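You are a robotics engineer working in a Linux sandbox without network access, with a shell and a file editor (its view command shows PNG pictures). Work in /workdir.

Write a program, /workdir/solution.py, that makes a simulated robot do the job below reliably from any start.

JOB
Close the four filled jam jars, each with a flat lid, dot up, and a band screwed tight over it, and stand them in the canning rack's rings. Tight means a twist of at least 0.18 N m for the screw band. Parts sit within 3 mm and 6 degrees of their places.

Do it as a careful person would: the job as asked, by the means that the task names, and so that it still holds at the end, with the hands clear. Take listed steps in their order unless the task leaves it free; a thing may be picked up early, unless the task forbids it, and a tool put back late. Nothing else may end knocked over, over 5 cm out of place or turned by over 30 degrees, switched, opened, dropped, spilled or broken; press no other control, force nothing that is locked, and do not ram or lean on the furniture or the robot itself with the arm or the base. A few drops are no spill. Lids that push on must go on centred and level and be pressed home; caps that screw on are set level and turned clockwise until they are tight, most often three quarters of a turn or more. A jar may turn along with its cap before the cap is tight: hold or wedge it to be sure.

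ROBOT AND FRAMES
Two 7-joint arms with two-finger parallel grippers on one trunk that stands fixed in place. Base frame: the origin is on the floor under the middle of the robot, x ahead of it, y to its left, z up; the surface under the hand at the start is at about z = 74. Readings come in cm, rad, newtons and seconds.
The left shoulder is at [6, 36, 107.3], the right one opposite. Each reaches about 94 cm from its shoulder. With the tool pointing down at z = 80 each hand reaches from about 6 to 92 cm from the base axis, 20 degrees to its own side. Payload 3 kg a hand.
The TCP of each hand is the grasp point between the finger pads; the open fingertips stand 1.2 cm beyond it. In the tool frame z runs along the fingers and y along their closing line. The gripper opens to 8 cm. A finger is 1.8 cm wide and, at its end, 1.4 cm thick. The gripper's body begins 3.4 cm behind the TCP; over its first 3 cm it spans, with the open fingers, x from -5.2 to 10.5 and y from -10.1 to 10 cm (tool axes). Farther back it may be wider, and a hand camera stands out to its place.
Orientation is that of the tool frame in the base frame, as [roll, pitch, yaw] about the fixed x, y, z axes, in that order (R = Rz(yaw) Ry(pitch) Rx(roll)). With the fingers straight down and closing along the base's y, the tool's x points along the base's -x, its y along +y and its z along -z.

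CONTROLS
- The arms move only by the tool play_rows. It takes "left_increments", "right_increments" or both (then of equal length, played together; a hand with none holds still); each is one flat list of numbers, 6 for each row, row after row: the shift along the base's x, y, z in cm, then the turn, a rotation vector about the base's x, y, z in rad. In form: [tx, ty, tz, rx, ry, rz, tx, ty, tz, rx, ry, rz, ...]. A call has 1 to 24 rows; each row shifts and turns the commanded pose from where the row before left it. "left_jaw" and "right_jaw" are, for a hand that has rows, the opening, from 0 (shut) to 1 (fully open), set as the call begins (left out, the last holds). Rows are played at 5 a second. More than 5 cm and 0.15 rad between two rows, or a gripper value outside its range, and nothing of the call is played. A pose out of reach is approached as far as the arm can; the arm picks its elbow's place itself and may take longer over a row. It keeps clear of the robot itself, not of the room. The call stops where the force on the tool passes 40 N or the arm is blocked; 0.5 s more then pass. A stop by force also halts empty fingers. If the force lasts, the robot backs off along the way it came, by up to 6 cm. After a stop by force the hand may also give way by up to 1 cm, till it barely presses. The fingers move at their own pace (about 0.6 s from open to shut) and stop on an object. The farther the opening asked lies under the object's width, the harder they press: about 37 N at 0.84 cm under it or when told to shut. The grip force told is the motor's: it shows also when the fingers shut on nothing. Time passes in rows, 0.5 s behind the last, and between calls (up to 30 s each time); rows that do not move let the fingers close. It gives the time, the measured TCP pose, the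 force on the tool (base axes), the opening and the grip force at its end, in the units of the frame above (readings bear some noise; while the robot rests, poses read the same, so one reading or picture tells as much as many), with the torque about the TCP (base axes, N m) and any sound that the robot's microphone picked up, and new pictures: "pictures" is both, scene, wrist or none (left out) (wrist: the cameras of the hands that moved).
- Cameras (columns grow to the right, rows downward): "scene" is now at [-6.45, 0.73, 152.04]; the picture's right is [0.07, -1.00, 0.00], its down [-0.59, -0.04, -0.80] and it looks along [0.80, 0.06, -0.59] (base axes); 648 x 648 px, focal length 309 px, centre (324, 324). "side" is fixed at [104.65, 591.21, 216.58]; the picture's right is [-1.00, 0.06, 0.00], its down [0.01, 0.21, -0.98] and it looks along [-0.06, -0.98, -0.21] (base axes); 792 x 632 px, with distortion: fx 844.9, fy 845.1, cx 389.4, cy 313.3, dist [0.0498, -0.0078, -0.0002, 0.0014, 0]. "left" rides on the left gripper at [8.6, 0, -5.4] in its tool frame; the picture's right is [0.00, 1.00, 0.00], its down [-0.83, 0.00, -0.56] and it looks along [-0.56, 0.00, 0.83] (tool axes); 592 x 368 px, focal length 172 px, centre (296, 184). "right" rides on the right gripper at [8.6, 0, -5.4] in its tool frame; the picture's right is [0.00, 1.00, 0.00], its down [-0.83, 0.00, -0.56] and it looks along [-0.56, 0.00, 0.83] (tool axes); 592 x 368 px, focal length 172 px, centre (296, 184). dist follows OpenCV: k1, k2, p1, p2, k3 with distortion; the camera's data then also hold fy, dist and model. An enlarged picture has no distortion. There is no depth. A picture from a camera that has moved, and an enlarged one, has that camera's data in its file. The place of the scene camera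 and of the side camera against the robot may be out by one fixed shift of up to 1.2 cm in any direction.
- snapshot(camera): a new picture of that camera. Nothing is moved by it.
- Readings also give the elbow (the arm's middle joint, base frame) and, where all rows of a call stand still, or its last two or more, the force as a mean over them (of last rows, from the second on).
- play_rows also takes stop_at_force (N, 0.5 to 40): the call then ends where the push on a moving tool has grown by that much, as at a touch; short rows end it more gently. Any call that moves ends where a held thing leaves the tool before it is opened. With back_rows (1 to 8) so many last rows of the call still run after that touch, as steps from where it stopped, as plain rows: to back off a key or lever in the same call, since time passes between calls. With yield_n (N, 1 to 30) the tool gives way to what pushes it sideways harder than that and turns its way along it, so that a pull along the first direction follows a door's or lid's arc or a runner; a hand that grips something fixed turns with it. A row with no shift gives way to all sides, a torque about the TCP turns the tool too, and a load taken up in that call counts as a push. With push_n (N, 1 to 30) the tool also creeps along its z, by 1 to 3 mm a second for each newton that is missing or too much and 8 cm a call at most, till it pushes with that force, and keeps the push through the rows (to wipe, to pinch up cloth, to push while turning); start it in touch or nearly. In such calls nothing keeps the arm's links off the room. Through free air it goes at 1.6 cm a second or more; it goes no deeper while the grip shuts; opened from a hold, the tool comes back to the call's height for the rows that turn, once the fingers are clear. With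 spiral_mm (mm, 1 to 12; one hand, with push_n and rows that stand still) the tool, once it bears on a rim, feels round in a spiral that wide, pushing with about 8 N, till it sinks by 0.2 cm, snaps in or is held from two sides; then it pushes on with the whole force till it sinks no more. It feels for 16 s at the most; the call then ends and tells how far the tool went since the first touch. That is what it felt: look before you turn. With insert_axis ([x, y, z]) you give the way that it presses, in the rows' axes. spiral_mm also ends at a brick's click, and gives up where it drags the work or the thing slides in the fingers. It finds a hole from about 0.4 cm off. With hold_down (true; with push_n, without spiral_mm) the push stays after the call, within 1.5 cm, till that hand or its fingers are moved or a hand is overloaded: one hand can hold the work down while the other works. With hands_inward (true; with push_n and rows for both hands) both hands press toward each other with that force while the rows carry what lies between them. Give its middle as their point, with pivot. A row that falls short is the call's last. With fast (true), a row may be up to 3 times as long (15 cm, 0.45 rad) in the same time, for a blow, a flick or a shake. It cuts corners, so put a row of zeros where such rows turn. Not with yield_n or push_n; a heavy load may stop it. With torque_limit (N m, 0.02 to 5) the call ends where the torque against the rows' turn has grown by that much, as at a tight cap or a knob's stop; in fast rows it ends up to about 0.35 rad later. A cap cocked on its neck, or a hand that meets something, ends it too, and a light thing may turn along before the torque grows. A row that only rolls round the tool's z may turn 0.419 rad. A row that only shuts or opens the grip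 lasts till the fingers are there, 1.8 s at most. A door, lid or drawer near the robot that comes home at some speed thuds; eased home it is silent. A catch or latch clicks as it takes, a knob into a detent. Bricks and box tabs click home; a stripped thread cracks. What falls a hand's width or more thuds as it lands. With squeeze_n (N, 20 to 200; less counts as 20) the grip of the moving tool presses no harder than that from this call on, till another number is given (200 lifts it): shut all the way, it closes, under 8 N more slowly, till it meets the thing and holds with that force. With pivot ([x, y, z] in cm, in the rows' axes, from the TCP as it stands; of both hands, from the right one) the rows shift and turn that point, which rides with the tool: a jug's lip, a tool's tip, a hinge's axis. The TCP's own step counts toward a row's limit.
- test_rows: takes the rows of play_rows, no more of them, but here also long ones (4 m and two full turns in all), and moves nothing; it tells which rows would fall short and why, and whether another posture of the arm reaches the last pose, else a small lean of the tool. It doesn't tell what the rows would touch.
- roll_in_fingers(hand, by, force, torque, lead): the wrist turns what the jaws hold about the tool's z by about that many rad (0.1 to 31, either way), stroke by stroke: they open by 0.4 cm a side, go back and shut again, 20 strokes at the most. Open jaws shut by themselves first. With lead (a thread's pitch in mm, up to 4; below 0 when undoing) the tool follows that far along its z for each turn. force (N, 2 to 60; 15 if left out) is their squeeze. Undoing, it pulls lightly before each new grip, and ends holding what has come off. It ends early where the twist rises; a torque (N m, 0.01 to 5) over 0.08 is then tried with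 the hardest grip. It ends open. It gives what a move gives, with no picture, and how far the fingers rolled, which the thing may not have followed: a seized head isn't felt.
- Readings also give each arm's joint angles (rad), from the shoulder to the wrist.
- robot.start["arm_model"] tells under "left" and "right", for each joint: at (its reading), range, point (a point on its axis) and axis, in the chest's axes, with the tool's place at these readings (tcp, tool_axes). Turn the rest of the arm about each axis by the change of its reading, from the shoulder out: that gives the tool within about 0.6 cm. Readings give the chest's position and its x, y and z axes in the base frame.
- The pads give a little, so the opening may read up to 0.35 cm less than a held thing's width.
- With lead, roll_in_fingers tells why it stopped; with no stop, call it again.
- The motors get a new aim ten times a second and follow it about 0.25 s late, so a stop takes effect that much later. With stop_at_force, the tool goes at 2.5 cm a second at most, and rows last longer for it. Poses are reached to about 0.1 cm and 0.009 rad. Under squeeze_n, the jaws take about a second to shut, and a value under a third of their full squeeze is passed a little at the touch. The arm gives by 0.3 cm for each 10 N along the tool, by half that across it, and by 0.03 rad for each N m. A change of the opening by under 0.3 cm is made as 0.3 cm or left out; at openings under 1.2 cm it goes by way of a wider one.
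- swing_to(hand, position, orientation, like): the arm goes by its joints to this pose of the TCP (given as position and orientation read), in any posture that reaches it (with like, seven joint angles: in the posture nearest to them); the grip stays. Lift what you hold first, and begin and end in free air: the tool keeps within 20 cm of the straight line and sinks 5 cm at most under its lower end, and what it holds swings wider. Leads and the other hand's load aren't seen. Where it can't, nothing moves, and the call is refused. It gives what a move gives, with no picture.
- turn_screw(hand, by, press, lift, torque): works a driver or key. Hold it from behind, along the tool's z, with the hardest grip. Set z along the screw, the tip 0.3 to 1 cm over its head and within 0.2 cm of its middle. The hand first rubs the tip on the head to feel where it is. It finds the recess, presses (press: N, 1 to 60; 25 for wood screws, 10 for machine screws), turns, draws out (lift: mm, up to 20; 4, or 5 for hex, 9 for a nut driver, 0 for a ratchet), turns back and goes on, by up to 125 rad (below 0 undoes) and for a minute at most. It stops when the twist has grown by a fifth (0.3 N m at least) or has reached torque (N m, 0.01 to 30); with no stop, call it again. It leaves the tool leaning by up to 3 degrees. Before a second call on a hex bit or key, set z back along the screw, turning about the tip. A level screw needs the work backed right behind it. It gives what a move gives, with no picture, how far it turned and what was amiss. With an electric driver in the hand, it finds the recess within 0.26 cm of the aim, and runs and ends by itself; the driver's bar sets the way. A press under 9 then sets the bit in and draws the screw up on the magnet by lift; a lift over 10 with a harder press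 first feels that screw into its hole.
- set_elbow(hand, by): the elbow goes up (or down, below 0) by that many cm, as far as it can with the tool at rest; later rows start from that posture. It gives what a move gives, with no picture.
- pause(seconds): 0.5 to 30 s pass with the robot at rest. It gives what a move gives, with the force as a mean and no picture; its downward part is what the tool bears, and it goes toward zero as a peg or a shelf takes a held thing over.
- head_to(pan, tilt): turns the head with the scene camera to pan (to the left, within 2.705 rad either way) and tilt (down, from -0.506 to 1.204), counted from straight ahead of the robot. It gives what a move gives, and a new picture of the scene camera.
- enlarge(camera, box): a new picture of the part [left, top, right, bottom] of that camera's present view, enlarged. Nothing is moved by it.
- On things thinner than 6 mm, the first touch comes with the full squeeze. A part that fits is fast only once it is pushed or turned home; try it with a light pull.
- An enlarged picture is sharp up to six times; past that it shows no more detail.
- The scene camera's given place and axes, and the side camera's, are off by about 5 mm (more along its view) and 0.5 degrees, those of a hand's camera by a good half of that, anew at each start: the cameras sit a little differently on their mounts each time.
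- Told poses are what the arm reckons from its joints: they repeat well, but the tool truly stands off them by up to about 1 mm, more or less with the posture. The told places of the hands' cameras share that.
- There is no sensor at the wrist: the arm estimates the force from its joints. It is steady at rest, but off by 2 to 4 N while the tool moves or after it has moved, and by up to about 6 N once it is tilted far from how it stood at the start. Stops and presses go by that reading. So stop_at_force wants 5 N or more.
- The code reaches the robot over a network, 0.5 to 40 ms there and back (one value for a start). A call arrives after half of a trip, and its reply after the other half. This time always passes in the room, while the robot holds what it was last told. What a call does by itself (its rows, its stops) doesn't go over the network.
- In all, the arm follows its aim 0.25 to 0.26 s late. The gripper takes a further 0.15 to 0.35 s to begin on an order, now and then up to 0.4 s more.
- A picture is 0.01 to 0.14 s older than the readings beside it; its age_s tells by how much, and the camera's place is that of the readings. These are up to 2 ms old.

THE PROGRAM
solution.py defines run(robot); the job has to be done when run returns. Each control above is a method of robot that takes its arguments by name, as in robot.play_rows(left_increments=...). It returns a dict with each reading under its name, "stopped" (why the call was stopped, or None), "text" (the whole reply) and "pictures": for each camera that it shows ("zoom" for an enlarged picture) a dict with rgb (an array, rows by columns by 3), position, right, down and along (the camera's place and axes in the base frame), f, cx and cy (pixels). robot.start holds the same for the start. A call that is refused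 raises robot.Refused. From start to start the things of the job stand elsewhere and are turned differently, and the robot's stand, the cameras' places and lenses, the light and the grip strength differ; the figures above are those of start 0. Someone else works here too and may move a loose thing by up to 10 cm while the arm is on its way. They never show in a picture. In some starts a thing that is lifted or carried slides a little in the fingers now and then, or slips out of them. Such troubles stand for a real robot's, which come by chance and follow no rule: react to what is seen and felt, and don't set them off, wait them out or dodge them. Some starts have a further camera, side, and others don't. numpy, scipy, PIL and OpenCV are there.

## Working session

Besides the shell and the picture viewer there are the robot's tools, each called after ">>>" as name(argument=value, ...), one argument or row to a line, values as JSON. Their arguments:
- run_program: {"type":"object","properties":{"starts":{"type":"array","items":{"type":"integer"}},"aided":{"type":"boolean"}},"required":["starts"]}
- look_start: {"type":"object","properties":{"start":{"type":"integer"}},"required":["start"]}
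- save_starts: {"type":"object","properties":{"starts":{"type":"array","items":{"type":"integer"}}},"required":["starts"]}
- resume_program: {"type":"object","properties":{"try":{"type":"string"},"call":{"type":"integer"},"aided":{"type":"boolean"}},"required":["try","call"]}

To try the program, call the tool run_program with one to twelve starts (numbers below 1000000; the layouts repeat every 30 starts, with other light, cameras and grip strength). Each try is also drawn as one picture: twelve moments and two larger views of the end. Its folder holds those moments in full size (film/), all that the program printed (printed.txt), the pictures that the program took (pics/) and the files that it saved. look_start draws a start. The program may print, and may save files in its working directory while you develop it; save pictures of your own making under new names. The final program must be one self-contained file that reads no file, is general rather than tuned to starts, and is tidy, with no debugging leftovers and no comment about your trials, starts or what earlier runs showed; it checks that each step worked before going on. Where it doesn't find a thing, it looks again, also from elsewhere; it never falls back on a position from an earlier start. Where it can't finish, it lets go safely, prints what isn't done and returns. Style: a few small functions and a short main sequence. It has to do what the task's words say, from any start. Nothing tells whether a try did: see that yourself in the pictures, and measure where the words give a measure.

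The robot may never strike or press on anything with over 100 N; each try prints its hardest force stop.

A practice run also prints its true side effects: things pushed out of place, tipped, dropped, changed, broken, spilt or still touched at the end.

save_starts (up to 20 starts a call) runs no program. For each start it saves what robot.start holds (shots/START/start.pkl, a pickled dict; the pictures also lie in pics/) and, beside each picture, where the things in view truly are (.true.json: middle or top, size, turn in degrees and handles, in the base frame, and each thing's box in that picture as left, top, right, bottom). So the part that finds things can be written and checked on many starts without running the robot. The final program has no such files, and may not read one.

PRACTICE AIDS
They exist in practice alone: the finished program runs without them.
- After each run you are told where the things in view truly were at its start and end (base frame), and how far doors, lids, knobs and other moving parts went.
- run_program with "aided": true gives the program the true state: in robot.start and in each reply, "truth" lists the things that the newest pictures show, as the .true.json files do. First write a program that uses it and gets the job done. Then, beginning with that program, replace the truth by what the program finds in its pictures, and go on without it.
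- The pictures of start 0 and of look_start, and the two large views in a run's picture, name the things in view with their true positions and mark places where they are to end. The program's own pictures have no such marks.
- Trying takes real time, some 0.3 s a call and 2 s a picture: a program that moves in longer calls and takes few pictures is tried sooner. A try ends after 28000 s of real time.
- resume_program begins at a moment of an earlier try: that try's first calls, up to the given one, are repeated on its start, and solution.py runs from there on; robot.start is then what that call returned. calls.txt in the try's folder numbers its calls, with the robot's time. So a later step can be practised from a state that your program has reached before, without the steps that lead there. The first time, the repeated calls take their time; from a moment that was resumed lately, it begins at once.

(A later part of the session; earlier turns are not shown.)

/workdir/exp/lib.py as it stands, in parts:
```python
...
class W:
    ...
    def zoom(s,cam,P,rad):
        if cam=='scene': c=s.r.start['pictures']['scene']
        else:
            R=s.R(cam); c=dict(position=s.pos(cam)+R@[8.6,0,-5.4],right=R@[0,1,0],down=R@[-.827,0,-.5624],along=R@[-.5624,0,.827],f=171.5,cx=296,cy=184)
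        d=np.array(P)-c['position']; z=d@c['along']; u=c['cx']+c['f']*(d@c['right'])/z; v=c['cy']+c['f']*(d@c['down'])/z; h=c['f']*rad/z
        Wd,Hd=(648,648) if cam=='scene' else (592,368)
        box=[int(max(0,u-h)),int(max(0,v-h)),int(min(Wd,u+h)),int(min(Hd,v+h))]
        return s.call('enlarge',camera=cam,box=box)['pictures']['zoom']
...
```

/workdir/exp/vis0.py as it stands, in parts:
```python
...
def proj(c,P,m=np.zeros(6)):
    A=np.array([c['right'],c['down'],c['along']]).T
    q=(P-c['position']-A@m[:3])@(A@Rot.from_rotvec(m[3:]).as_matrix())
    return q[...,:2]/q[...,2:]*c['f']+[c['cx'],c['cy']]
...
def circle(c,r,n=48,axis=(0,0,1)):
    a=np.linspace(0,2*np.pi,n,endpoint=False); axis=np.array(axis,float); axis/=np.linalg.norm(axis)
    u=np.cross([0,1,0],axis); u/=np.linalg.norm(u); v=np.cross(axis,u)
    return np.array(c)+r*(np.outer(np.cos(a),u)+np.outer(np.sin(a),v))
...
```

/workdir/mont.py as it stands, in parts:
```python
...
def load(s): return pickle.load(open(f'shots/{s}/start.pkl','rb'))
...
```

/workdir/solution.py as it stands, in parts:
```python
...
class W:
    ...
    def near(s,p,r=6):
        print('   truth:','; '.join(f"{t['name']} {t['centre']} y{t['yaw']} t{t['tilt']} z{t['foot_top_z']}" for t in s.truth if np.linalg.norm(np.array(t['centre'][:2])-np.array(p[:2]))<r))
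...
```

View /workdir/v/a.png

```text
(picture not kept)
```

```bash
mkdir -p /workdir/src && cd /workdir
cat > src/a_head.py <<'E'
"""Closes four jam jars and stands them in the canning rack.

Each jar is stood on a free spot of the board, gets its lid and its band, is
screwed tight while it is pressed down, and is then carried to a ring. All
places come from the hand cameras. Lengths are in cm, angles in rad.
"""
from dataclasses import dataclass, replace

import cv2
import numpy as np
from scipy.spatial.transform import Rotation

UP = np.array([0.0, 0.0, 1.0])
DOWN = np.diag([-1.0, 1.0, -1.0])
TABLE = 74.0
BOARD = TABLE + 0.8
PLATE = BOARD + 0.7

# Half sections as (radius, height), counted from the middle of the top face.
SECTION = {
    "jar": [(2.3, 0.0), (2.3, -1.3), (2.7, -2.0), (2.7, -6.5), (2.4, -6.8)],
    "lid": [(2.35, 0.0), (2.35, -0.43)],
    "band": [(2.5, 0.0), (2.66, -0.15), (2.7, -1.4)],
}
RINGS = np.array([(x, y, 0.0) for x in (-4.4, 4.4) for y in (-4.4, 4.4)])
HOLES = np.vstack([RINGS, [(0, 0, 0)]] + [[(d, 0, 0), (0, d, 0)] for d in (-7.8, -3.6, 3.6, 7.8)])

RANDOM = np.random.default_rng(0)


class Trouble(Exception):
    """A step did not work out; the table has to be looked at anew."""


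# ------------------------------------------------------------------ geometry

def unit(vectors):
    return vectors / np.maximum(np.linalg.norm(vectors, axis=-1, keepdims=True), 1e-9)


def turn(vector):
    return Rotation.from_rotvec(vector).as_matrix()


def tipping(start, end):
    """The shortest turn, as a rotation vector, that takes one direction to another."""
    hinge = np.cross(start, end)
    return unit(hinge) * np.arctan2(np.linalg.norm(hinge), start @ end)


def spokes(count):
    angle = np.arange(count) * 2 * np.pi / count
    return np.stack([np.cos(angle), np.sin(angle), 0 * angle], 1)


def apart(one, other):
    """The distance between places as seen from above."""
    return np.linalg.norm((one - other)[..., :2], axis=-1)


@dataclass(eq=False)
class Thing:
    """A part, given by the middle of its top face and its own axes."""
    kind: str
    top: np.ndarray
    frame: np.ndarray
    match: float = 0.0

    @property
    def axis(self):
        return self.frame[:, 2]

    @property
    def tilt(self):
        return np.arccos(np.clip(self.axis[2], -1, 1))

    def at(self, points):
        return self.top + np.asarray(points) @ self.frame.T


def level(kind, top, axis=UP):
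    return Thing(kind, np.array(top, float), turn(tipping(UP, axis)))

E
cat > src/b_vision.py <<'E'

# -------------------------------------------------------------------- seeing

class View:
    """A hand camera's picture as three tints that are nought on the board.

    The tints are light, red and purple. The table has no purple either, glass
    and jam have much of it, and gold has less than none.
    """

    def __init__(self, shot, arm):
        self.arm = arm
        self.origin = np.array(shot["position"])
        self.axes = np.array([shot["right"], shot["down"], shot["along"]]).T
        self.focus = shot["f"]
        self.centre = np.array([shot["cx"], shot["cy"]]) - 0.5
        self.logs = np.log(cv2.GaussianBlur(np.float32(shot["rgb"]), (0, 0), 0.8) + 4)

    def balance(self):
        """The colour of the board, which is the greenest large patch in view."""
        red = self.logs[..., 0] - self.logs[..., 1]
        return np.median(self.logs[red < np.percentile(red, 8) + 0.1], axis=0)

    def pixels(self, points, mount=None):
        mount = self.arm.mount if mount is None else mount
        ray = (points - self.origin) @ self.axes - mount[..., :3]
        ray = ray - np.cross(mount[..., 3:], ray)
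        return ray[..., :2] / np.maximum(ray[..., 2:], 0.1) * self.focus + self.centre

    def tints(self, points, mount=None):
        """The tints at a grid of places; not a number where it is out of view."""
        where = np.float32(self.pixels(points, mount))
        logs = cv2.remap(self.logs, where, None, cv2.INTER_LINEAR, borderValue=[np.nan] * 3)
        return (logs - self.arm.green) @ [[0, 1, 0.77], [1, -1, -1.77], [0, 0, 1]]


def edge(section, eye, tint, count=32, hole=False, centre=(0, 0, 0)):
    """Points, outward normals and tint steps of the line where a round shape is seen to end."""
    section = np.array(section)
    if not hole:
        section = np.vstack([section, section * [-1, 1]])
    radial = spokes(count)
    eye = eye - centre
    eyes = np.stack([radial @ eye, np.full(count, eye[2])], 1)
    rays = unit(section - eyes[:, None])
    ahead = unit([0, section[:, 1].mean()] - eyes)[:, None]
    aside = ahead[..., 0] * rays[..., 1] - ahead[..., 1] * rays[..., 0]
    pick = aside.argmin(1) if hole else aside.argmax(1)
    ray = rays[np.arange(count), pick]
    points = centre + radial * section[pick, :1] + UP * section[pick, 1:]
    return points, UP * ray[:, :1] - radial * ray[:, 1:], np.tile(tint, (count, 1))


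def flanks(section, eye, tint, count=12):
    """The same for the two straight sides of a tall round shape."""
    radii, heights = np.array(section)[::-1].T
    height = np.tile(np.linspace(heights[0], heights[-1], count), 2)[:, None]
    radius = np.interp(height, heights, radii)
    spread = np.arccos(min(1, radii.max() / np.hypot(*eye[:2])))
    angle = np.arctan2(eye[1], eye[0]) + np.repeat([-spread, spread], count)
    radial = np.stack([np.cos(angle), np.sin(angle), 0 * angle], 1)
    return radial * radius + UP * height, radial, np.tile(tint, (2 * count, 1)) * np.sin(spread)


def edges_of(kind, eye):
    """All edges by which a kind of part is known, in its own frame."""
    ink, jam, glass, gold, dark = (-1, 1, 0), (0, 4, 0), (0, 0, 7), (0, 0, -4), (-1.2, 0, 0)
    if kind == "lid":
        return [edge([(0.656, 0)], eye, ink), edge([(1.52, 0)], eye, ink),
                edge([(1.35, 0)], eye, np.negative(ink))]
    if kind == "band":
        return [edge(SECTION["band"], eye, gold, 64),
                edge([(1.95, 0), (1.95, -0.1), (2.45, -1.4)], eye, np.negative(gold), 64, hole=True)]
    if kind == "jar":
        return [edge(SECTION["jar"], eye, glass), flanks(SECTION["jar"], eye, glass),
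                edge([(2.15, -0.7)], eye, np.multiply(jam, eye[2] > 0))]
    if kind == "jam":
        return [edge([(2.15, -0.7)], eye, jam, 64)]
    centres = HOLES if kind == "rack" else np.zeros((1, 3))
    return [edge([(0.76, 0)], eye, dark, 12, centre=centre) for centre in centres]


def matcher(thing, views, gap):
    """A function that tells how well the pictures show the thing's edges, from -1 to 1.

    It takes rows of changes: a shift and a turn of the thing, then optionally
    a shift and a turn of the camera on its mount.
    """
    probes = []
    for view in views:
        eye = (view.origin - thing.top) @ thing.frame
        points, normals, steps = map(np.vstack, zip(*edges_of(thing.kind, eye)))
        width = max(gap, np.linalg.norm(eye) / view.focus)
        pairs = np.vstack([points - width * normals, points + width * normals])
        probes.append((view, pairs @ thing.frame.T, steps))

    def match(changes):
        turns = turn(changes[:, 3:6]).transpose(0, 2, 1)
        total, count = 0, 0
        for view, pairs, steps in probes:
            mount = view.arm.mount + changes[:, None, 6:] if changes.shape[1] > 6 else None
            places = thing.top + changes[:, None, :3] + pairs @ turns
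            inside, outside = np.split(view.tints(places, mount), 2, axis=1)
            contrast = np.tanh(((inside - outside) * steps).sum(2))
            total, count = total + np.nansum(contrast, 1), count + len(steps)
        return total / count
    return match


def climb(score, spread, rounds, tries=120):
    """Cross-entropy search for the change with the best score; also tells how sure it is."""
    best, scatter = np.zeros(len(spread)), np.diag(np.square(spread))
    for number in range(rounds):
        guesses = RANDOM.multivariate_normal(best, scatter, tries * (1 if number else 4))
        good = guesses[np.argsort(-score(guesses))[:tries // 6]]
        scatter = 0.4 * scatter + 0.6 * (good - best).T @ (good - best) / len(good)
        best = good.mean(0)
    return best


def shifted(thing, change, match=0.0):
    return Thing(thing.kind, thing.top + change[:3], turn(change[3:6]) @ thing.frame, match)


def fit(thing, views, spread, stages=(0.3, 0.1, 0.03), rounds=14):
    """The thing moved to where the pictures show it best; spread is how far it may be off."""
    for gap in stages:
        match = matcher(thing, views, gap)
        change = climb(match, np.multiply(spread, gap / stages[0]), rounds)
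        thing = shifted(thing, change)
    return replace(thing, match=matcher(thing, views, 0.12)(np.zeros((1, 6)))[0])

E
cat > exp/off.py <<'E'
# offline helpers
import json,glob,time,sys,types
exec(open('src/a_head.py').read()); exec(open('src/b_vision.py').read())
np.set_printoptions(precision=3,suppress=True,linewidth=200)
def loadshot(f):
    c={k:(np.array(v) if isinstance(v,list) else v) for k,v in json.load(open(f[:-3]+'json')).items()}; c['rgb']=cv2.imread(f)[...,::-1].copy(); return c
def mkarm(): return types.SimpleNamespace(mount=np.zeros(6),green=None)
def mkview(f,arm):
    s=loadshot(f); v=View(s,arm); v.rgb=s['rgb']; v.f=f; return v
def draw(v,things,scale=1):
    im=cv2.resize(v.rgb,None,fx=scale,fy=scale)[...,::-1].copy()
    for t in things:
        eye=(v.origin-t.top)@t.frame
        P,N,S=map(np.vstack,zip(*edges_of(t.kind,eye))); uv=v.pixels(t.at(P)); 
        d=np.tanh(((v.tints(t.at(P-.12*N)[None])-v.tints(t.at(P+.12*N)[None]))[0]*S).sum(1))
        for (x,y),c in zip((uv+.5)*scale-.5,d):
            if abs(x)<5000 and abs(y)<5000: cv2.circle(im,(int(x*16),int(y*16)),16,(0,255,0) if c>.5 else (0,255,255) if c>.15 else (0,0,255),-1,cv2.LINE_AA,4)
        x,y=v.pixels(t.top)*scale
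        if abs(x)<5000 and abs(y)<5000: cv2.putText(im,f'{t.kind}{t.match:.2f}',(int(x),int(y)),0,.45,(255,255,255))
    return im
def sheet(ims,cols,out='v/a.png',scale=1):
    ims=[cv2.resize(i,None,fx=scale,fy=scale,interpolation=cv2.INTER_AREA) for i in ims]
    ims=ims+[0*ims[0]]*(-len(ims)%cols)
    cv2.imwrite(out,np.vstack([np.hstack(ims[i:i+cols]) for i in range(0,len(ims),cols)]))
E
cat > exp/t1.py <<'E'
exec(open('exp/off.py').read())
ims=[]
for run,rc,yaw in (('013_start40',[71.5,-4.5],-6),('013_start57',[75.2,-3],0)):
    fs=sorted(glob.glob(f'runs/{run}/pics/*zoom.png')); tags=[json.loads(l[4:]) for l in open(f'runs/{run}/printed.txt') if l.startswith('PIC')]
    arms={h:mkarm() for h in('left','right')}; V=[mkview(f,arms[t[1]]) for f,t in zip(fs,tags)]
    for h,arm in arms.items():
        arm.green=[v for v,t in zip(V,tags) if t[:2]==['survey',h]][1].balance()
        vs=[v for v,t in zip(V,tags) if t[:2]==['rack',h]]; vs=vs[:3]+vs[4:]
        for rep in range(2):
            arm.mount=np.zeros(6); t0=time.time()
            rack=Thing('rack',np.r_[rc+RANDOM.normal(0,.2,2),PLATE],turn([0,0,np.radians(yaw)]))
            for gap,k in((.4,1),(.15,.5),(.05,.2)):
                m=matcher(rack,vs,gap); ch=climb(m,k*np.array([.3,.3,0,0,0,.02,.2,.2,.2,.006,.006,.006]),30,180)
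                rack=shifted(rack,ch); arm.mount=arm.mount+ch[6:]
            print(run,h,rack.top,arm.mount*[1,1,1,100,100,100],m(ch[None]),round(time.time()-t0,1))
        ims.append(draw(vs[1],[rack]))
    for v,t in zip(V,tags):
        if len(t)<3: continue
        kind={'filled jam jar':'jar','screw band':'band','flat jar lid':'lid'}[t[0]]; c=np.array(t[2]); hh={'jar':3.4,'band':.7,'lid':.13}[kind]
        ax=UP if not(kind=='jar' and c[2]<77) else np.array([1. if c[0]>80 else -1,0,0])
        out=[]
        for rep in range(2):
            t0=time.time(); th=fit(level(kind,c+hh*ax+RANDOM.normal(0,.2,3),ax),[v],[.4,.4,.3,.12,.12,.12*(ax[2]==0)])
            out.append(f'{th.top-hh*th.axis-c} tilt {np.degrees(th.tilt):.1f} m {th.match:.2f}')
        print(kind,c,*out,round(time.time()-t0,2)); ims.append(draw(v,[th]))
sheet(ims,4,scale=.8)
E
python3 exp/t1.py
```

```text
013_start40 left [71.497 -4.671 75.5  ] [ 0.305 -0.119  0.076 -0.241 -0.023 -0.097] [0.474] 1.7
013_start40 left [71.5  -4.67 75.5 ] [ 0.298 -0.094  0.083 -0.131 -0.01  -0.037] [0.488] 1.8
013_start40 right [71.479 -4.527 75.5  ] [ 0.22  -0.174  0.42  -0.634 -0.569 -0.502] [0.66] 1.7
013_start40 right [71.48  -4.527 75.5  ] [ 0.216 -0.175  0.42  -0.638 -0.55  -0.505] [0.669] 1.7
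jar [82.9 15.6 78.2] [-0.061 -0.148  0.105] tilt 2.9 m 0.63 [-0.087 -0.145  0.024] tilt 2.7 m 0.63 0.09
jar [91.5 26.5 76.7] [ 0.124 -0.156 -1.19 ] tilt 89.2 m 0.48 [ 0.136 -0.164 -1.187] tilt 88.6 m 0.47 0.1
jar [58.  16.4 77.8] [-0.339 -0.182 -0.269] tilt 8.4 m 0.36 [-0.233 -0.202 -0.083] tilt 4.5 m 0.38 0.09
jar [69.6 22.  78.2] [-0.059 -0.164 -0.208] tilt 6.4 m 0.68 [-0.056 -0.165 -0.205] tilt 6.4 m 0.68 0.09
band [ 86.1 -34.2  75.5] [ 0.028 -0.075 -0.068] tilt 6.9 m 0.92 [ 0.063 -0.058 -0.2  ] tilt 6.1 m 0.93 0.13
band [ 60.7 -38.5  75.3] [-0.06  -0.147 -0.218] tilt 12.9 m 0.88 [-0.029 -0.182 -0.075] tilt 13.7 m 0.88 0.13
band [ 60.3 -29.7  75.5] [-0.065 -0.081 -0.071] tilt 1.7 m 0.92 [-0.065 -0.083 -0.068] tilt 1.7 m 0.92 0.14
band [ 74.1 -39.5  75.4] [-0.051 -0.078 -0.224] tilt 10.9 m 0.92 [-0.06  -0.066 -0.256] tilt 11.9 m 0.92 0.15
lid [ 82.  -19.5  76.7] [ 0.06  -0.106  0.054] tilt 0.3 m 0.95 [ 0.06  -0.106  0.056] tilt 0.6 m 0.95 0.1
lid [ 82.  -27.5  76.7] [ 0.085 -0.074  0.045] tilt 1.1 m 0.96 [ 0.087 -0.074  0.039] tilt 1.3 m 0.96 0.1
013_start57 left [75.128 -3.037 75.5  ] [ 0.    -0.077 -0.017  0.057 -0.225  0.198] [0.507] 1.6
013_start57 left [75.129 -3.038 75.5  ] [ 0.006 -0.086 -0.016  0.027 -0.237  0.162] [0.473] 1.7
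013_start57 right [75.159 -3.06  75.5  ] [ 0.123  0.008  0.382  0.052 -0.023 -0.62 ] [0.608] 1.7
013_start57 right [75.159 -3.06  75.5  ] [ 0.117  0.015  0.381  0.073  0.011 -0.663] [0.612] 1.7
jar [85.7 18.4 78.2] [-0.051 -0.039  0.32 ] tilt 1.8 m 0.63 [-0.052 -0.038  0.322] tilt 1.8 m 0.63 0.09
jar [91.6 26.8 76.6] [ 0.197 -0.094 -1.044] tilt 87.4 m 0.46 [ 0.184 -0.074 -1.037] tilt 88.0 m 0.46 0.09
jar [54.2 11.7 76.7] [-0.1   -0.028  0.131] tilt 92.3 m 0.43 [-0.101 -0.027  0.133] tilt 92.4 m 0.42 0.09
jar [74.1 25.6 78.2] [ 0.341  0.024 -0.363] tilt 3.9 m 0.76 [ 0.334  0.035 -0.423] tilt 3.8 m 0.74 0.09
band [ 84.6 -38.9  75.3] [-0.01  -0.135 -0.233] tilt 4.3 m 0.90 [-0.013 -0.13  -0.228] tilt 6.3 m 0.90 0.14
band [ 59.9 -16.5  75.5] [-0.021 -0.022 -0.056] tilt 2.8 m 0.90 [-0.022 -0.022 -0.053] tilt 2.7 m 0.90 0.12
band [ 62.3 -30.1  75.5] [-0.003 -0.072 -0.072] tilt 3.8 m 0.87 [-0.003 -0.072 -0.072] tilt 3.7 m 0.87 0.12
band [ 65.1 -39.7  75.4] [ 0.017  0.022 -0.15 ] tilt 13.5 m 0.91 [ 0.014  0.02  -0.137] tilt 13.5 m 0.91 0.14
lid [ 82.  -19.5  76.7] [-0.045 -0.127  0.052] tilt 0.9 m 0.96 [-0.045 -0.128  0.046] tilt 1.3 m 0.96 0.1
lid [ 82.  -27.5  76.7] [-0.061 -0.083  0.049] tilt 0.5 m 0.96 [-0.061 -0.083  0.054] tilt 0.5 m 0.96 0.09
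```

View /workdir/v/a.png

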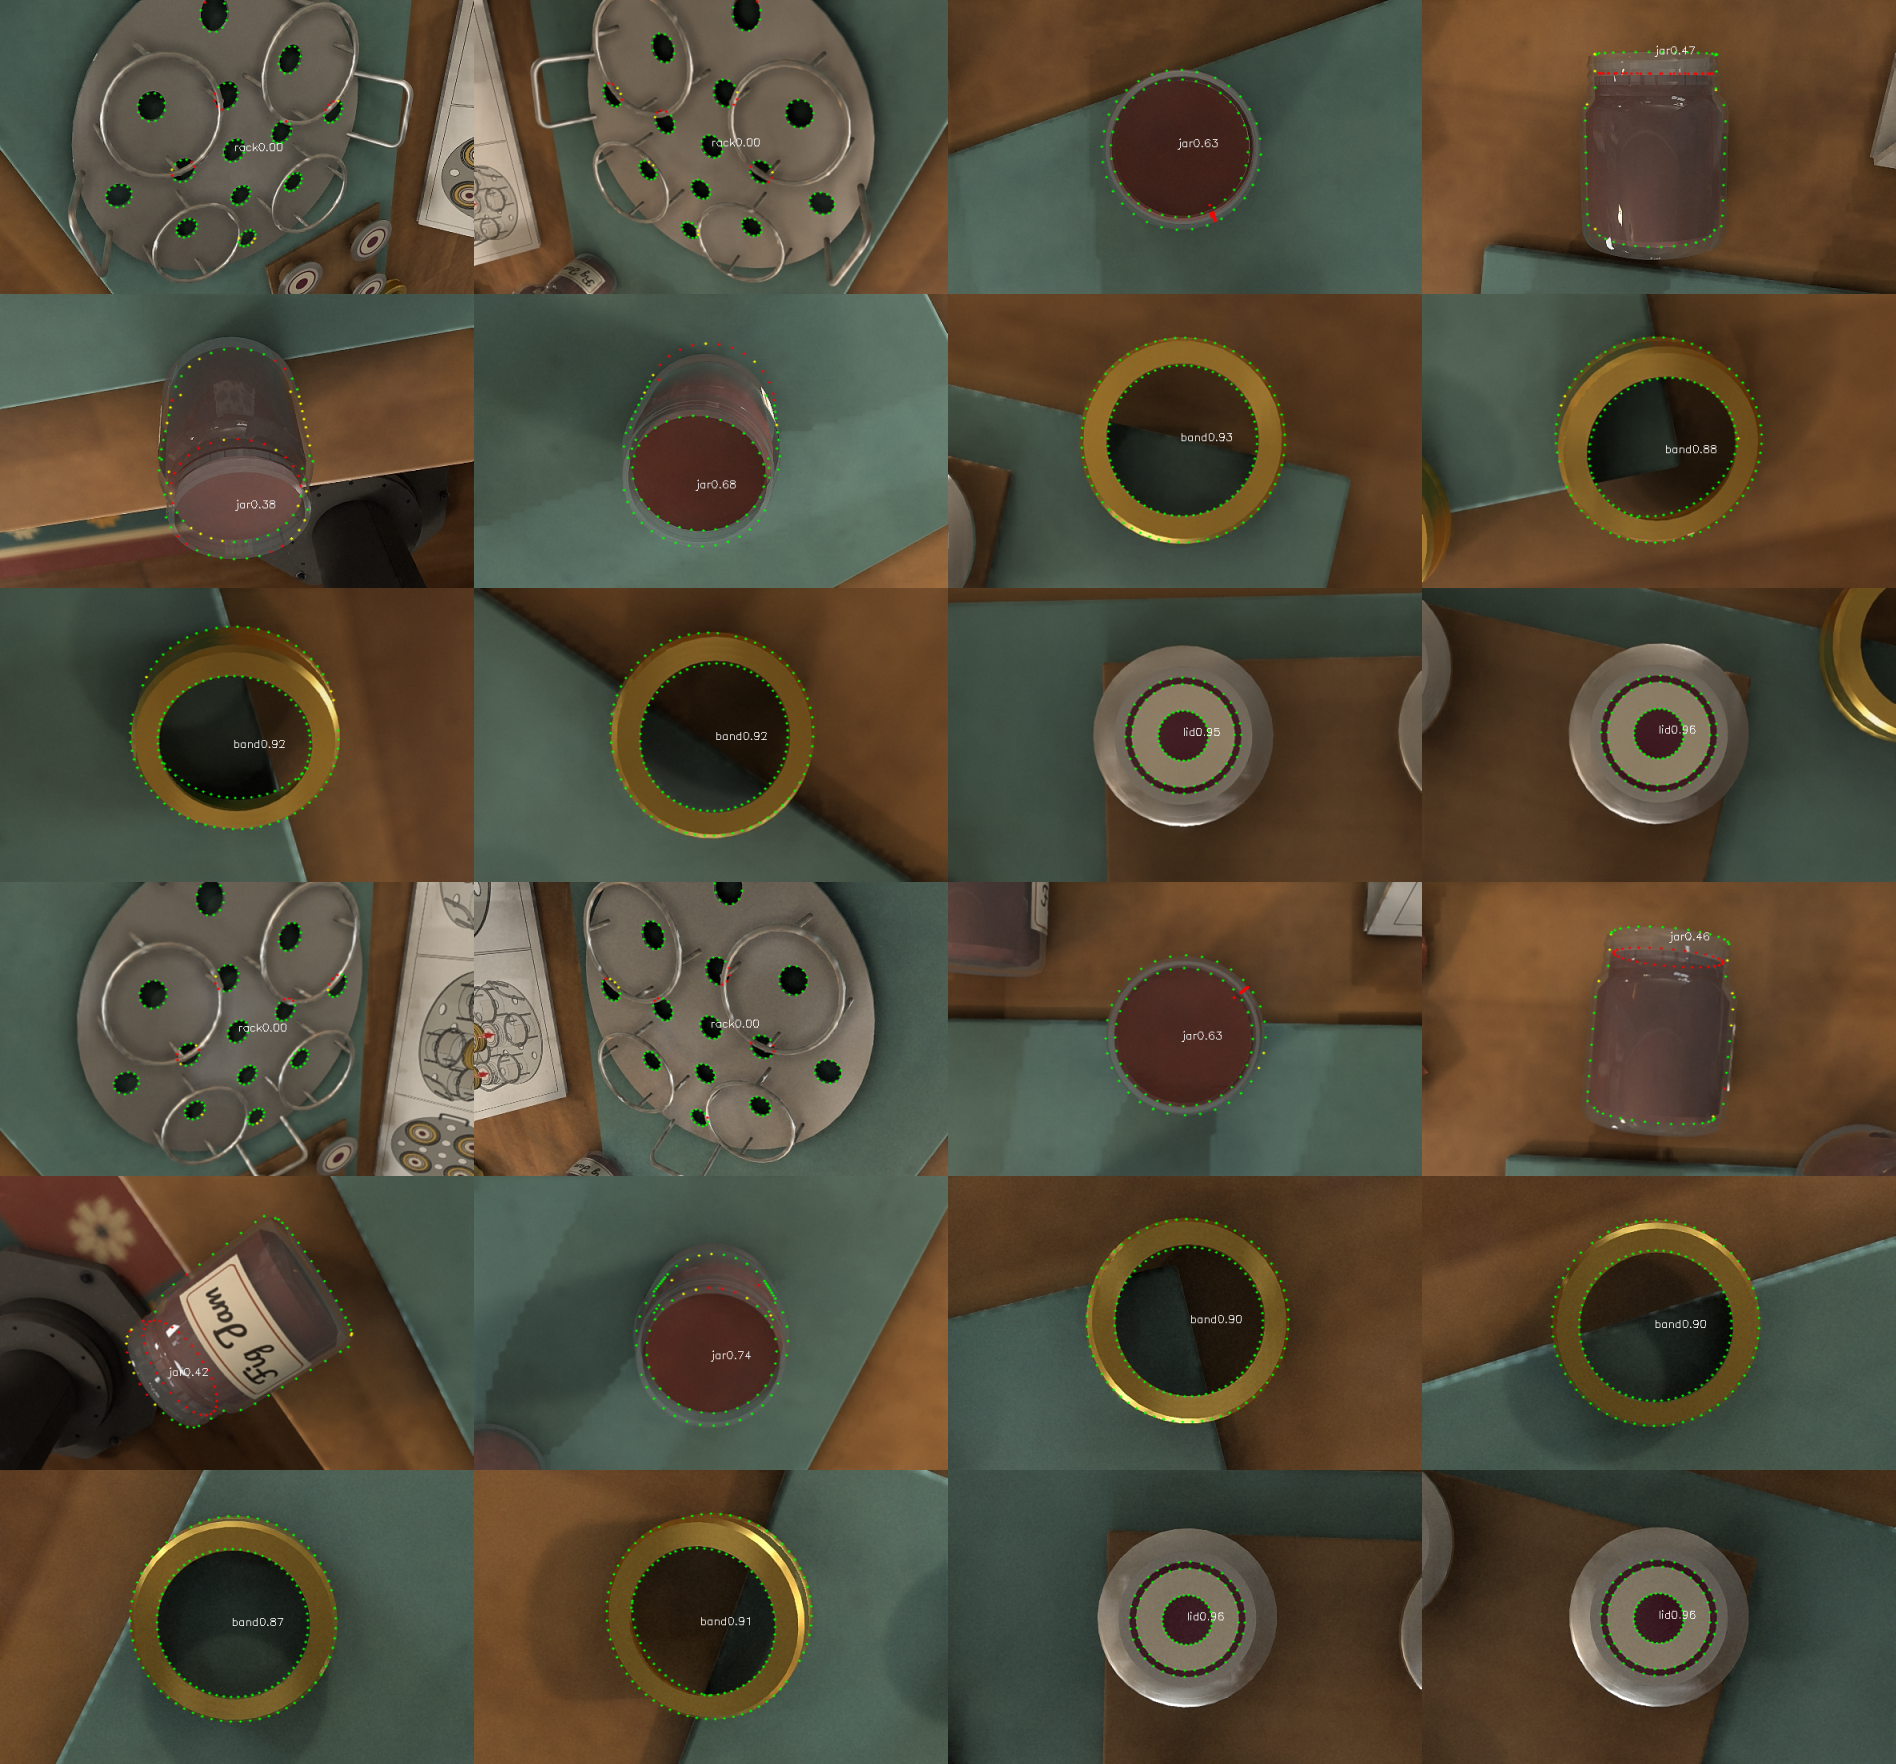

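```bash
cd /workdir && grep -n "push_n" exp/e*.py | cut -c1-260 | tail -12; python3 -c "
import numpy as np; print(np.load('exp/mounts26.npy').round(4))"; grep -h "torque grew\|STOP" runs/00[6-9]_start26/printed.txt | sort | uniq -c
```

```text
exp/e2.py:3:    w.by(Rr,[0,0,0],n=2,push_n=10,spiral_mm=3); w.show(Rr,'spiral'); w.extra(); w.zoom(L,[*S,81],4); w.near(S)
exp/e2.py:5:        w.by(Rr,[0,0,0],[0,0,-0.4],n=2,push_n=10,torque_limit=0.25); w.show(Rr,'turn'); w.extra(); w.call('snapshot',camera='left'); w.near(S)
exp/e3.py:9:        r=w.by(Rr,[0,0,0],[0,0,-0.4],n=2,push_n=12,torque_limit=0.25); w.show(Rr,'turn'); rel()
exp/e4.py:10:    r=w.by(Rr,[0,0,0],n=4,push_n=25); w.show(Rr,'push')
exp/e4.py:13:        r=w.by(Rr,[0,0,0],[0,0,-0.2],n=2,push_n=25,torque_limit=0.35); w.show(Rr,'turn'); w.call('pause',seconds=2); w.show(Rr,'pause'); rel()
exp/e5.py:20:        r=w.r.play_rows(right_increments=[0,0,0,0,0,0]*3+[0,0,0,0,0,a/n]*n,push_n=push,**k); w.st.update(r)
[[ 0.1625  0.0772 -0.0512 -0.0017  0.0032 -0.0052]
 [-0.0556 -0.1357  0.2699  0.0087  0.0043  0.0096]]
      1   STOP play_rows stopped in row 2 (right hand): it sank and bears again, or is held from two sides; the commanded pose is now the measured one
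      4   STOP play_rows stopped in row 2 (right hand): the torque grew by the amount asked; the commanded pose is now the measured one
      1 push 20 lim 0.15 turned -0.128 z 81.4 F [-0.5, -0.4, 0.8] Tz 0.01 STOP stopped in row 6 (right hand): the torque grew by  
      1 push 20 lim 0.2 turned -0.106 z 81.42 F [-1.0, -1.2, 2.4] Tz 0.02 STOP stopped in row 6 (right hand): the torque grew by  
      1 push 30 lim 0.15 turned -0.040 z 81.4 F [-0.5, -1.5, 1.8] Tz 0.05 STOP stopped in row 5 (right hand): the torque grew by  
      1 push 30 lim 0.25 turned -0.134 z 81.33 F [1.4, -0.1, 2.7] Tz -0.12 STOP stopped in row 6 (right hand): the torque grew by  
      1 push 30 lim 0.3 turned -0.014 z 81.22 F [-0.9, -1.4, 5.1] Tz -0.02 STOP stopped in row 5 (right hand): the torque grew by  
      1 push 30 lim 0.3 turned -0.188 z 81.22 F [-0.1, -0.3, 4.5] Tz -0.06 STOP stopped in row 6 (right hand): the torque grew by  
      1 push 30 lim 0.3 turned -0.234 z 81.22 F [-2.2, -2.1, 4.3] Tz 0.01 STOP stopped in row 6 (right hand): the torque grew by  
      1 push 30 lim 0.3 turned -0.236 z 81.24 F [-1.1, -2.4, 2.3] Tz -0.09 STOP stopped in row 6 (right hand): the torque grew by  
      1 push 30 lim 0.35 turned -0.071 z 81.31 F [-1.0, -1.5, 3.5] Tz 0.01 STOP stopped in row 6 (right hand): the torque grew by  
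```

```bash
cd /workdir && cat > src/c_arm.py <<'E'

# -------------------------------------------------------------------- moving

def block(xs, ys, zs):
    """Points about 1 cm apart on the faces of a box."""
    lines = [np.linspace(low, high, int(high - low) + 2) for low, high in (xs, ys, zs)]
    grid = np.stack(np.meshgrid(*lines), -1).reshape(-1, 3)
    return grid[((grid == grid.min(0)) | (grid == grid.max(0))).any(1)]


# The hand in its tool frame: palm (two steps), box on its back, camera and wrist.
HAND = np.vstack([block((-2.4, 2.4), (-10.1, 10.1), (-4.3, -3.4)),
                  block((-3.2, 3.2), (-10.1, 10.1), (-6.3, -5.4)),
                  block((-5.2, -3.2), (-2.2, 2.2), (-8.5, -4.5)),
                  block((6.5, 11.0), (-2.2, 2.2), (-9.0, -4.5))]
                 + [4.5 * spokes(16) - depth * UP for depth in (10, 15)])
FINGER = block((-0.9, 0.9), (0.0, 1.4), (-0.7, 1.2))
CAMERA = np.array([8.6, 0.0, -5.4])
CAMERA_AXES = np.array([[0, -0.827, -0.5624], [1, 0, 0], [0, -0.5624, 0.827]])


def hand_points(opening):
    finger = FINGER + [0, opening / 2, 0]
    return np.vstack([HAND, finger, finger * [1, -1, 1]])


def tool(yaw, lean=0.0):
    """The fingers-down frame, with the camera's side raised by lean, then turned by yaw."""
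    return turn(np.multiply.outer(yaw, UP)) @ DOWN @ turn([0, lean, 0])


class Arm:
    """One arm with its gripper and its camera."""

    def __init__(self, robot, side):
        self.robot, self.side = robot, side
        self.sign = 1 if side == "left" else -1
        self.shoulder = np.array([6.0, 36.0 * self.sign, 107.3])
        self.posture = robot.start[side + "_joint angles"]
        self.mount = np.zeros(6)
        self.green = None
        self.load = None
        self.read(robot.start)

    def read(self, reply):
        self.place = np.array(reply[self.side + "_position"])
        self.frame = Rotation.from_euler("xyz", reply[self.side + "_orientation"]).as_matrix()
        self.width = reply[self.side + "_width"]
        return reply.get("stopped")

    def bearing(self, place):
        offset = place - self.shoulder
        return np.arctan2(offset[..., 1], offset[..., 0])

    def angles(self, place, frame):
        """A frame as its tipping from straight down, and its roll from the middle of the wrist's range."""
        swing = tipping(-UP, frame[..., 2])
        upright = turn(-swing) @ frame @ DOWN
        middle = self.bearing(place) - 0.785 * self.sign
        roll = np.arctan2(upright[..., 1, 0], upright[..., 0, 0]) - middle
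        return swing, (roll + np.pi) % (2 * np.pi) - np.pi, middle

    def wrist(self, place, frame):
        """Where the wrist joint is: behind the tool and off its axis toward the shoulder."""
        along = frame[..., 2]
        inward = np.cross(along, np.cross(self.shoulder - place, along))
        return place - 20.7 * along + 8.8 * unit(inward)

    def spare(self, place, frame):
        """The reach that is left at a pose; below nought where it cannot be taken."""
        stretch = np.linalg.norm(self.wrist(place, frame) - self.shoulder, axis=-1)
        return np.where(abs(self.angles(place, frame)[1]) < 2.6, 71.6 - stretch, -1)

    def path(self, place, frame, shift=4.0, twist=0.14):
        """Poses on the way to another, about so far from each other."""
        ends = []
        for pose in (self.place, self.frame), (place, frame):
            swing, roll, middle = self.angles(*pose)
            ends.append(np.r_[pose[0], swing, roll + middle])
        span = ends[1] - ends[0]
        count = max(np.linalg.norm(span[:3]) / shift, (np.linalg.norm(span[3:6]) + abs(span[6])) / twist)
        steps = np.linspace(*ends, int(count) + 2)
        return steps[:, :3], turn(steps[:, 3:6]) @ tool(steps[:, 6])

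    def play(self, rows, opening=None, **options):
        """Plays rows and tells why they were stopped, if they were."""
        if opening is not None:
            options[self.side + "_jaw"] = min(1.0, opening / 8)
        for first in range(0, len(rows), 24):
            options[self.side + "_increments"] = np.ravel(rows[first:first + 24]).tolist()
            stopped = self.read(self.robot.play_rows(**options))
            if stopped:
                return stopped

    def rows(self, place, frame, shift=4.0):
        places, frames = self.path(place, frame, shift)
        turns = Rotation.from_matrix(frames[1:] @ frames[:-1].transpose(0, 2, 1)).as_rotvec()
        return np.hstack([np.diff(places, axis=0), turns])

    def move(self, place, frame=None, within=0.4, **options):
        """Goes through free air to a pose, correcting until it is so near."""
        frame = self.frame if frame is None else frame
        for _ in range(3):
            stopped = self.play(np.vstack([self.rows(place, frame), np.zeros(6)]), **options)
            if stopped:
                raise Trouble(f"the {self.side} arm was stopped: {stopped}")
            miss = np.linalg.norm(place - self.place) + 2 * np.linalg.norm(frame - self.frame)
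            if miss < within:
                return
        if miss > 0.6:
            raise Trouble(f"the {self.side} arm fell short")

    def feel(self, drop, step=0.1):
        """Sinks until the hand meets something; tells whether it did."""
        return bool(self.play(self.rows(self.place - drop * UP, self.frame, step), stop_at_force=7))

    def jaws(self, opening, **options):
        self.play(np.zeros((5, 6)), opening, **options)

    def view(self, box):
        box = np.clip(box, 0, [592, 368, 592, 368]).astype(int).tolist()
        return View(self.robot.enlarge(camera=self.side, box=box)["pictures"]["zoom"], self)

    def look(self, point, radius):
        """An enlarged picture of what lies round a point."""
        ray = ((point - self.place) @ self.frame - CAMERA) @ CAMERA_AXES
        centre, half = 172 * ray[:2] / ray[2] + [296, 184], 172 * radius / ray[2]
        return self.view(np.r_[centre - half, centre + half])

    def park(self):
        """Rises, draws back to its own side and takes its first posture again."""
        home = np.array([46.0, 38.0 * self.sign, 104.0])
        if np.linalg.norm(self.place - home) > 1:
            self.move(np.r_[self.place[:2], max(self.place[2], 94)])
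            self.move(home, DOWN)
            self.read(self.robot.swing_to(hand=self.side, position=home.tolist(),
                                          orientation=[np.pi, 0, np.pi], like=self.posture))

E
python3 - <<'E'
import re
s=open('/workdir/src/a_head.py').read()
s=s.replace("""    hinge = np.cross(start, end)
    return unit(hinge) * np.arctan2(np.linalg.norm(hinge), start @ end)""","""    hinge = np.cross(start, end)
    return unit(hinge) * np.arctan2(np.linalg.norm(hinge, axis=-1), end @ start)[..., None]""")
open('/workdir/src/a_head.py','w').write(s)
E
cat > exp/c2.py <<'E'
import json
def run(robot):
    arms=[Arm(robot,s) for s in('left','right')]; T=list(robot.start['truth']); rng=np.random.default_rng(int(arms[0].place[0]*100))
    def tag(*a): json.dump(a,log); log.write('\n'); log.flush()
    log=open('tags.txt','w')
    for a in arms: a.park()
    seen={}
    def note():
        for t in robot.snapshot(camera=a.side).get('truth',[]): seen[t['name'],round(t['centre'][0]),round(t['centre'][1])]=t
    for t in T: seen[t['name'],round(t['centre'][0]),round(t['centre'][1])]=t
    rack=np.array([t for t in T if 'rack' in t['name']][0]['centre'])-[0,0,1.7]
    for a in arms:
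        s=a.sign
        for eye,R in (((50,24*s,112),tool(0)),((75,38*s,115),tool(np.pi,.35)),((75,12*s,115),tool(np.pi,.35))):
            a.move(np.array(eye)-R@CAMERA,R); a.view([96,0,496,248]); tag('survey',a.side)
        az=a.bearing(rack)
        for la,lean,roll,dist in ((0,.5,2.9,20),(0,.5,1.3,20),(0,.5,-.3,20),(.5*s,.3,1.5,16)):
            b=az+la; R=turn([np.sin(b)*lean,-np.cos(b)*lean,0])@tool(az-s*roll); a.move(rack-R[:,2]*dist,R); a.look(rack,9.5); tag('rack',a.side)
        if s>0:
          for t in T:
            if 'jam' not in t['name']: continue
            c=np.array(t['centre']); az=a.bearing(c)
            if t['tilt']>60 and c[0]<70: R=tool(np.pi+rng.uniform(-.2,.2),.9)
            elif apart(c,a.shoulder)>76: R=tool(az+np.pi+rng.uniform(0,.3),rng.uniform(.4,.7))
            else: R=tool(az-s*rng.uniform(-1.5,3.2),rng.uniform(0,.3))
            p=c+[0,0,8]-3*unit(R[:,0]*[1,1,0])
            try:
                a.move(np.r_[a.place[:2],94]); a.move(np.r_[p[:2],94],R); a.move(p,R); a.look(c,5.5); tag('jar',a.side,t['centre'],t['tilt'],t['yaw'])
            except Trouble as e: print(e,p,a.spare(p,R))
        a.park()
    json.dump(list(seen.values()),open('truth.json','w'))
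E
cat src/a_head.py src/b_vision.py src/c_arm.py exp/c2.py > solution.py
```

```text
(no output)
```

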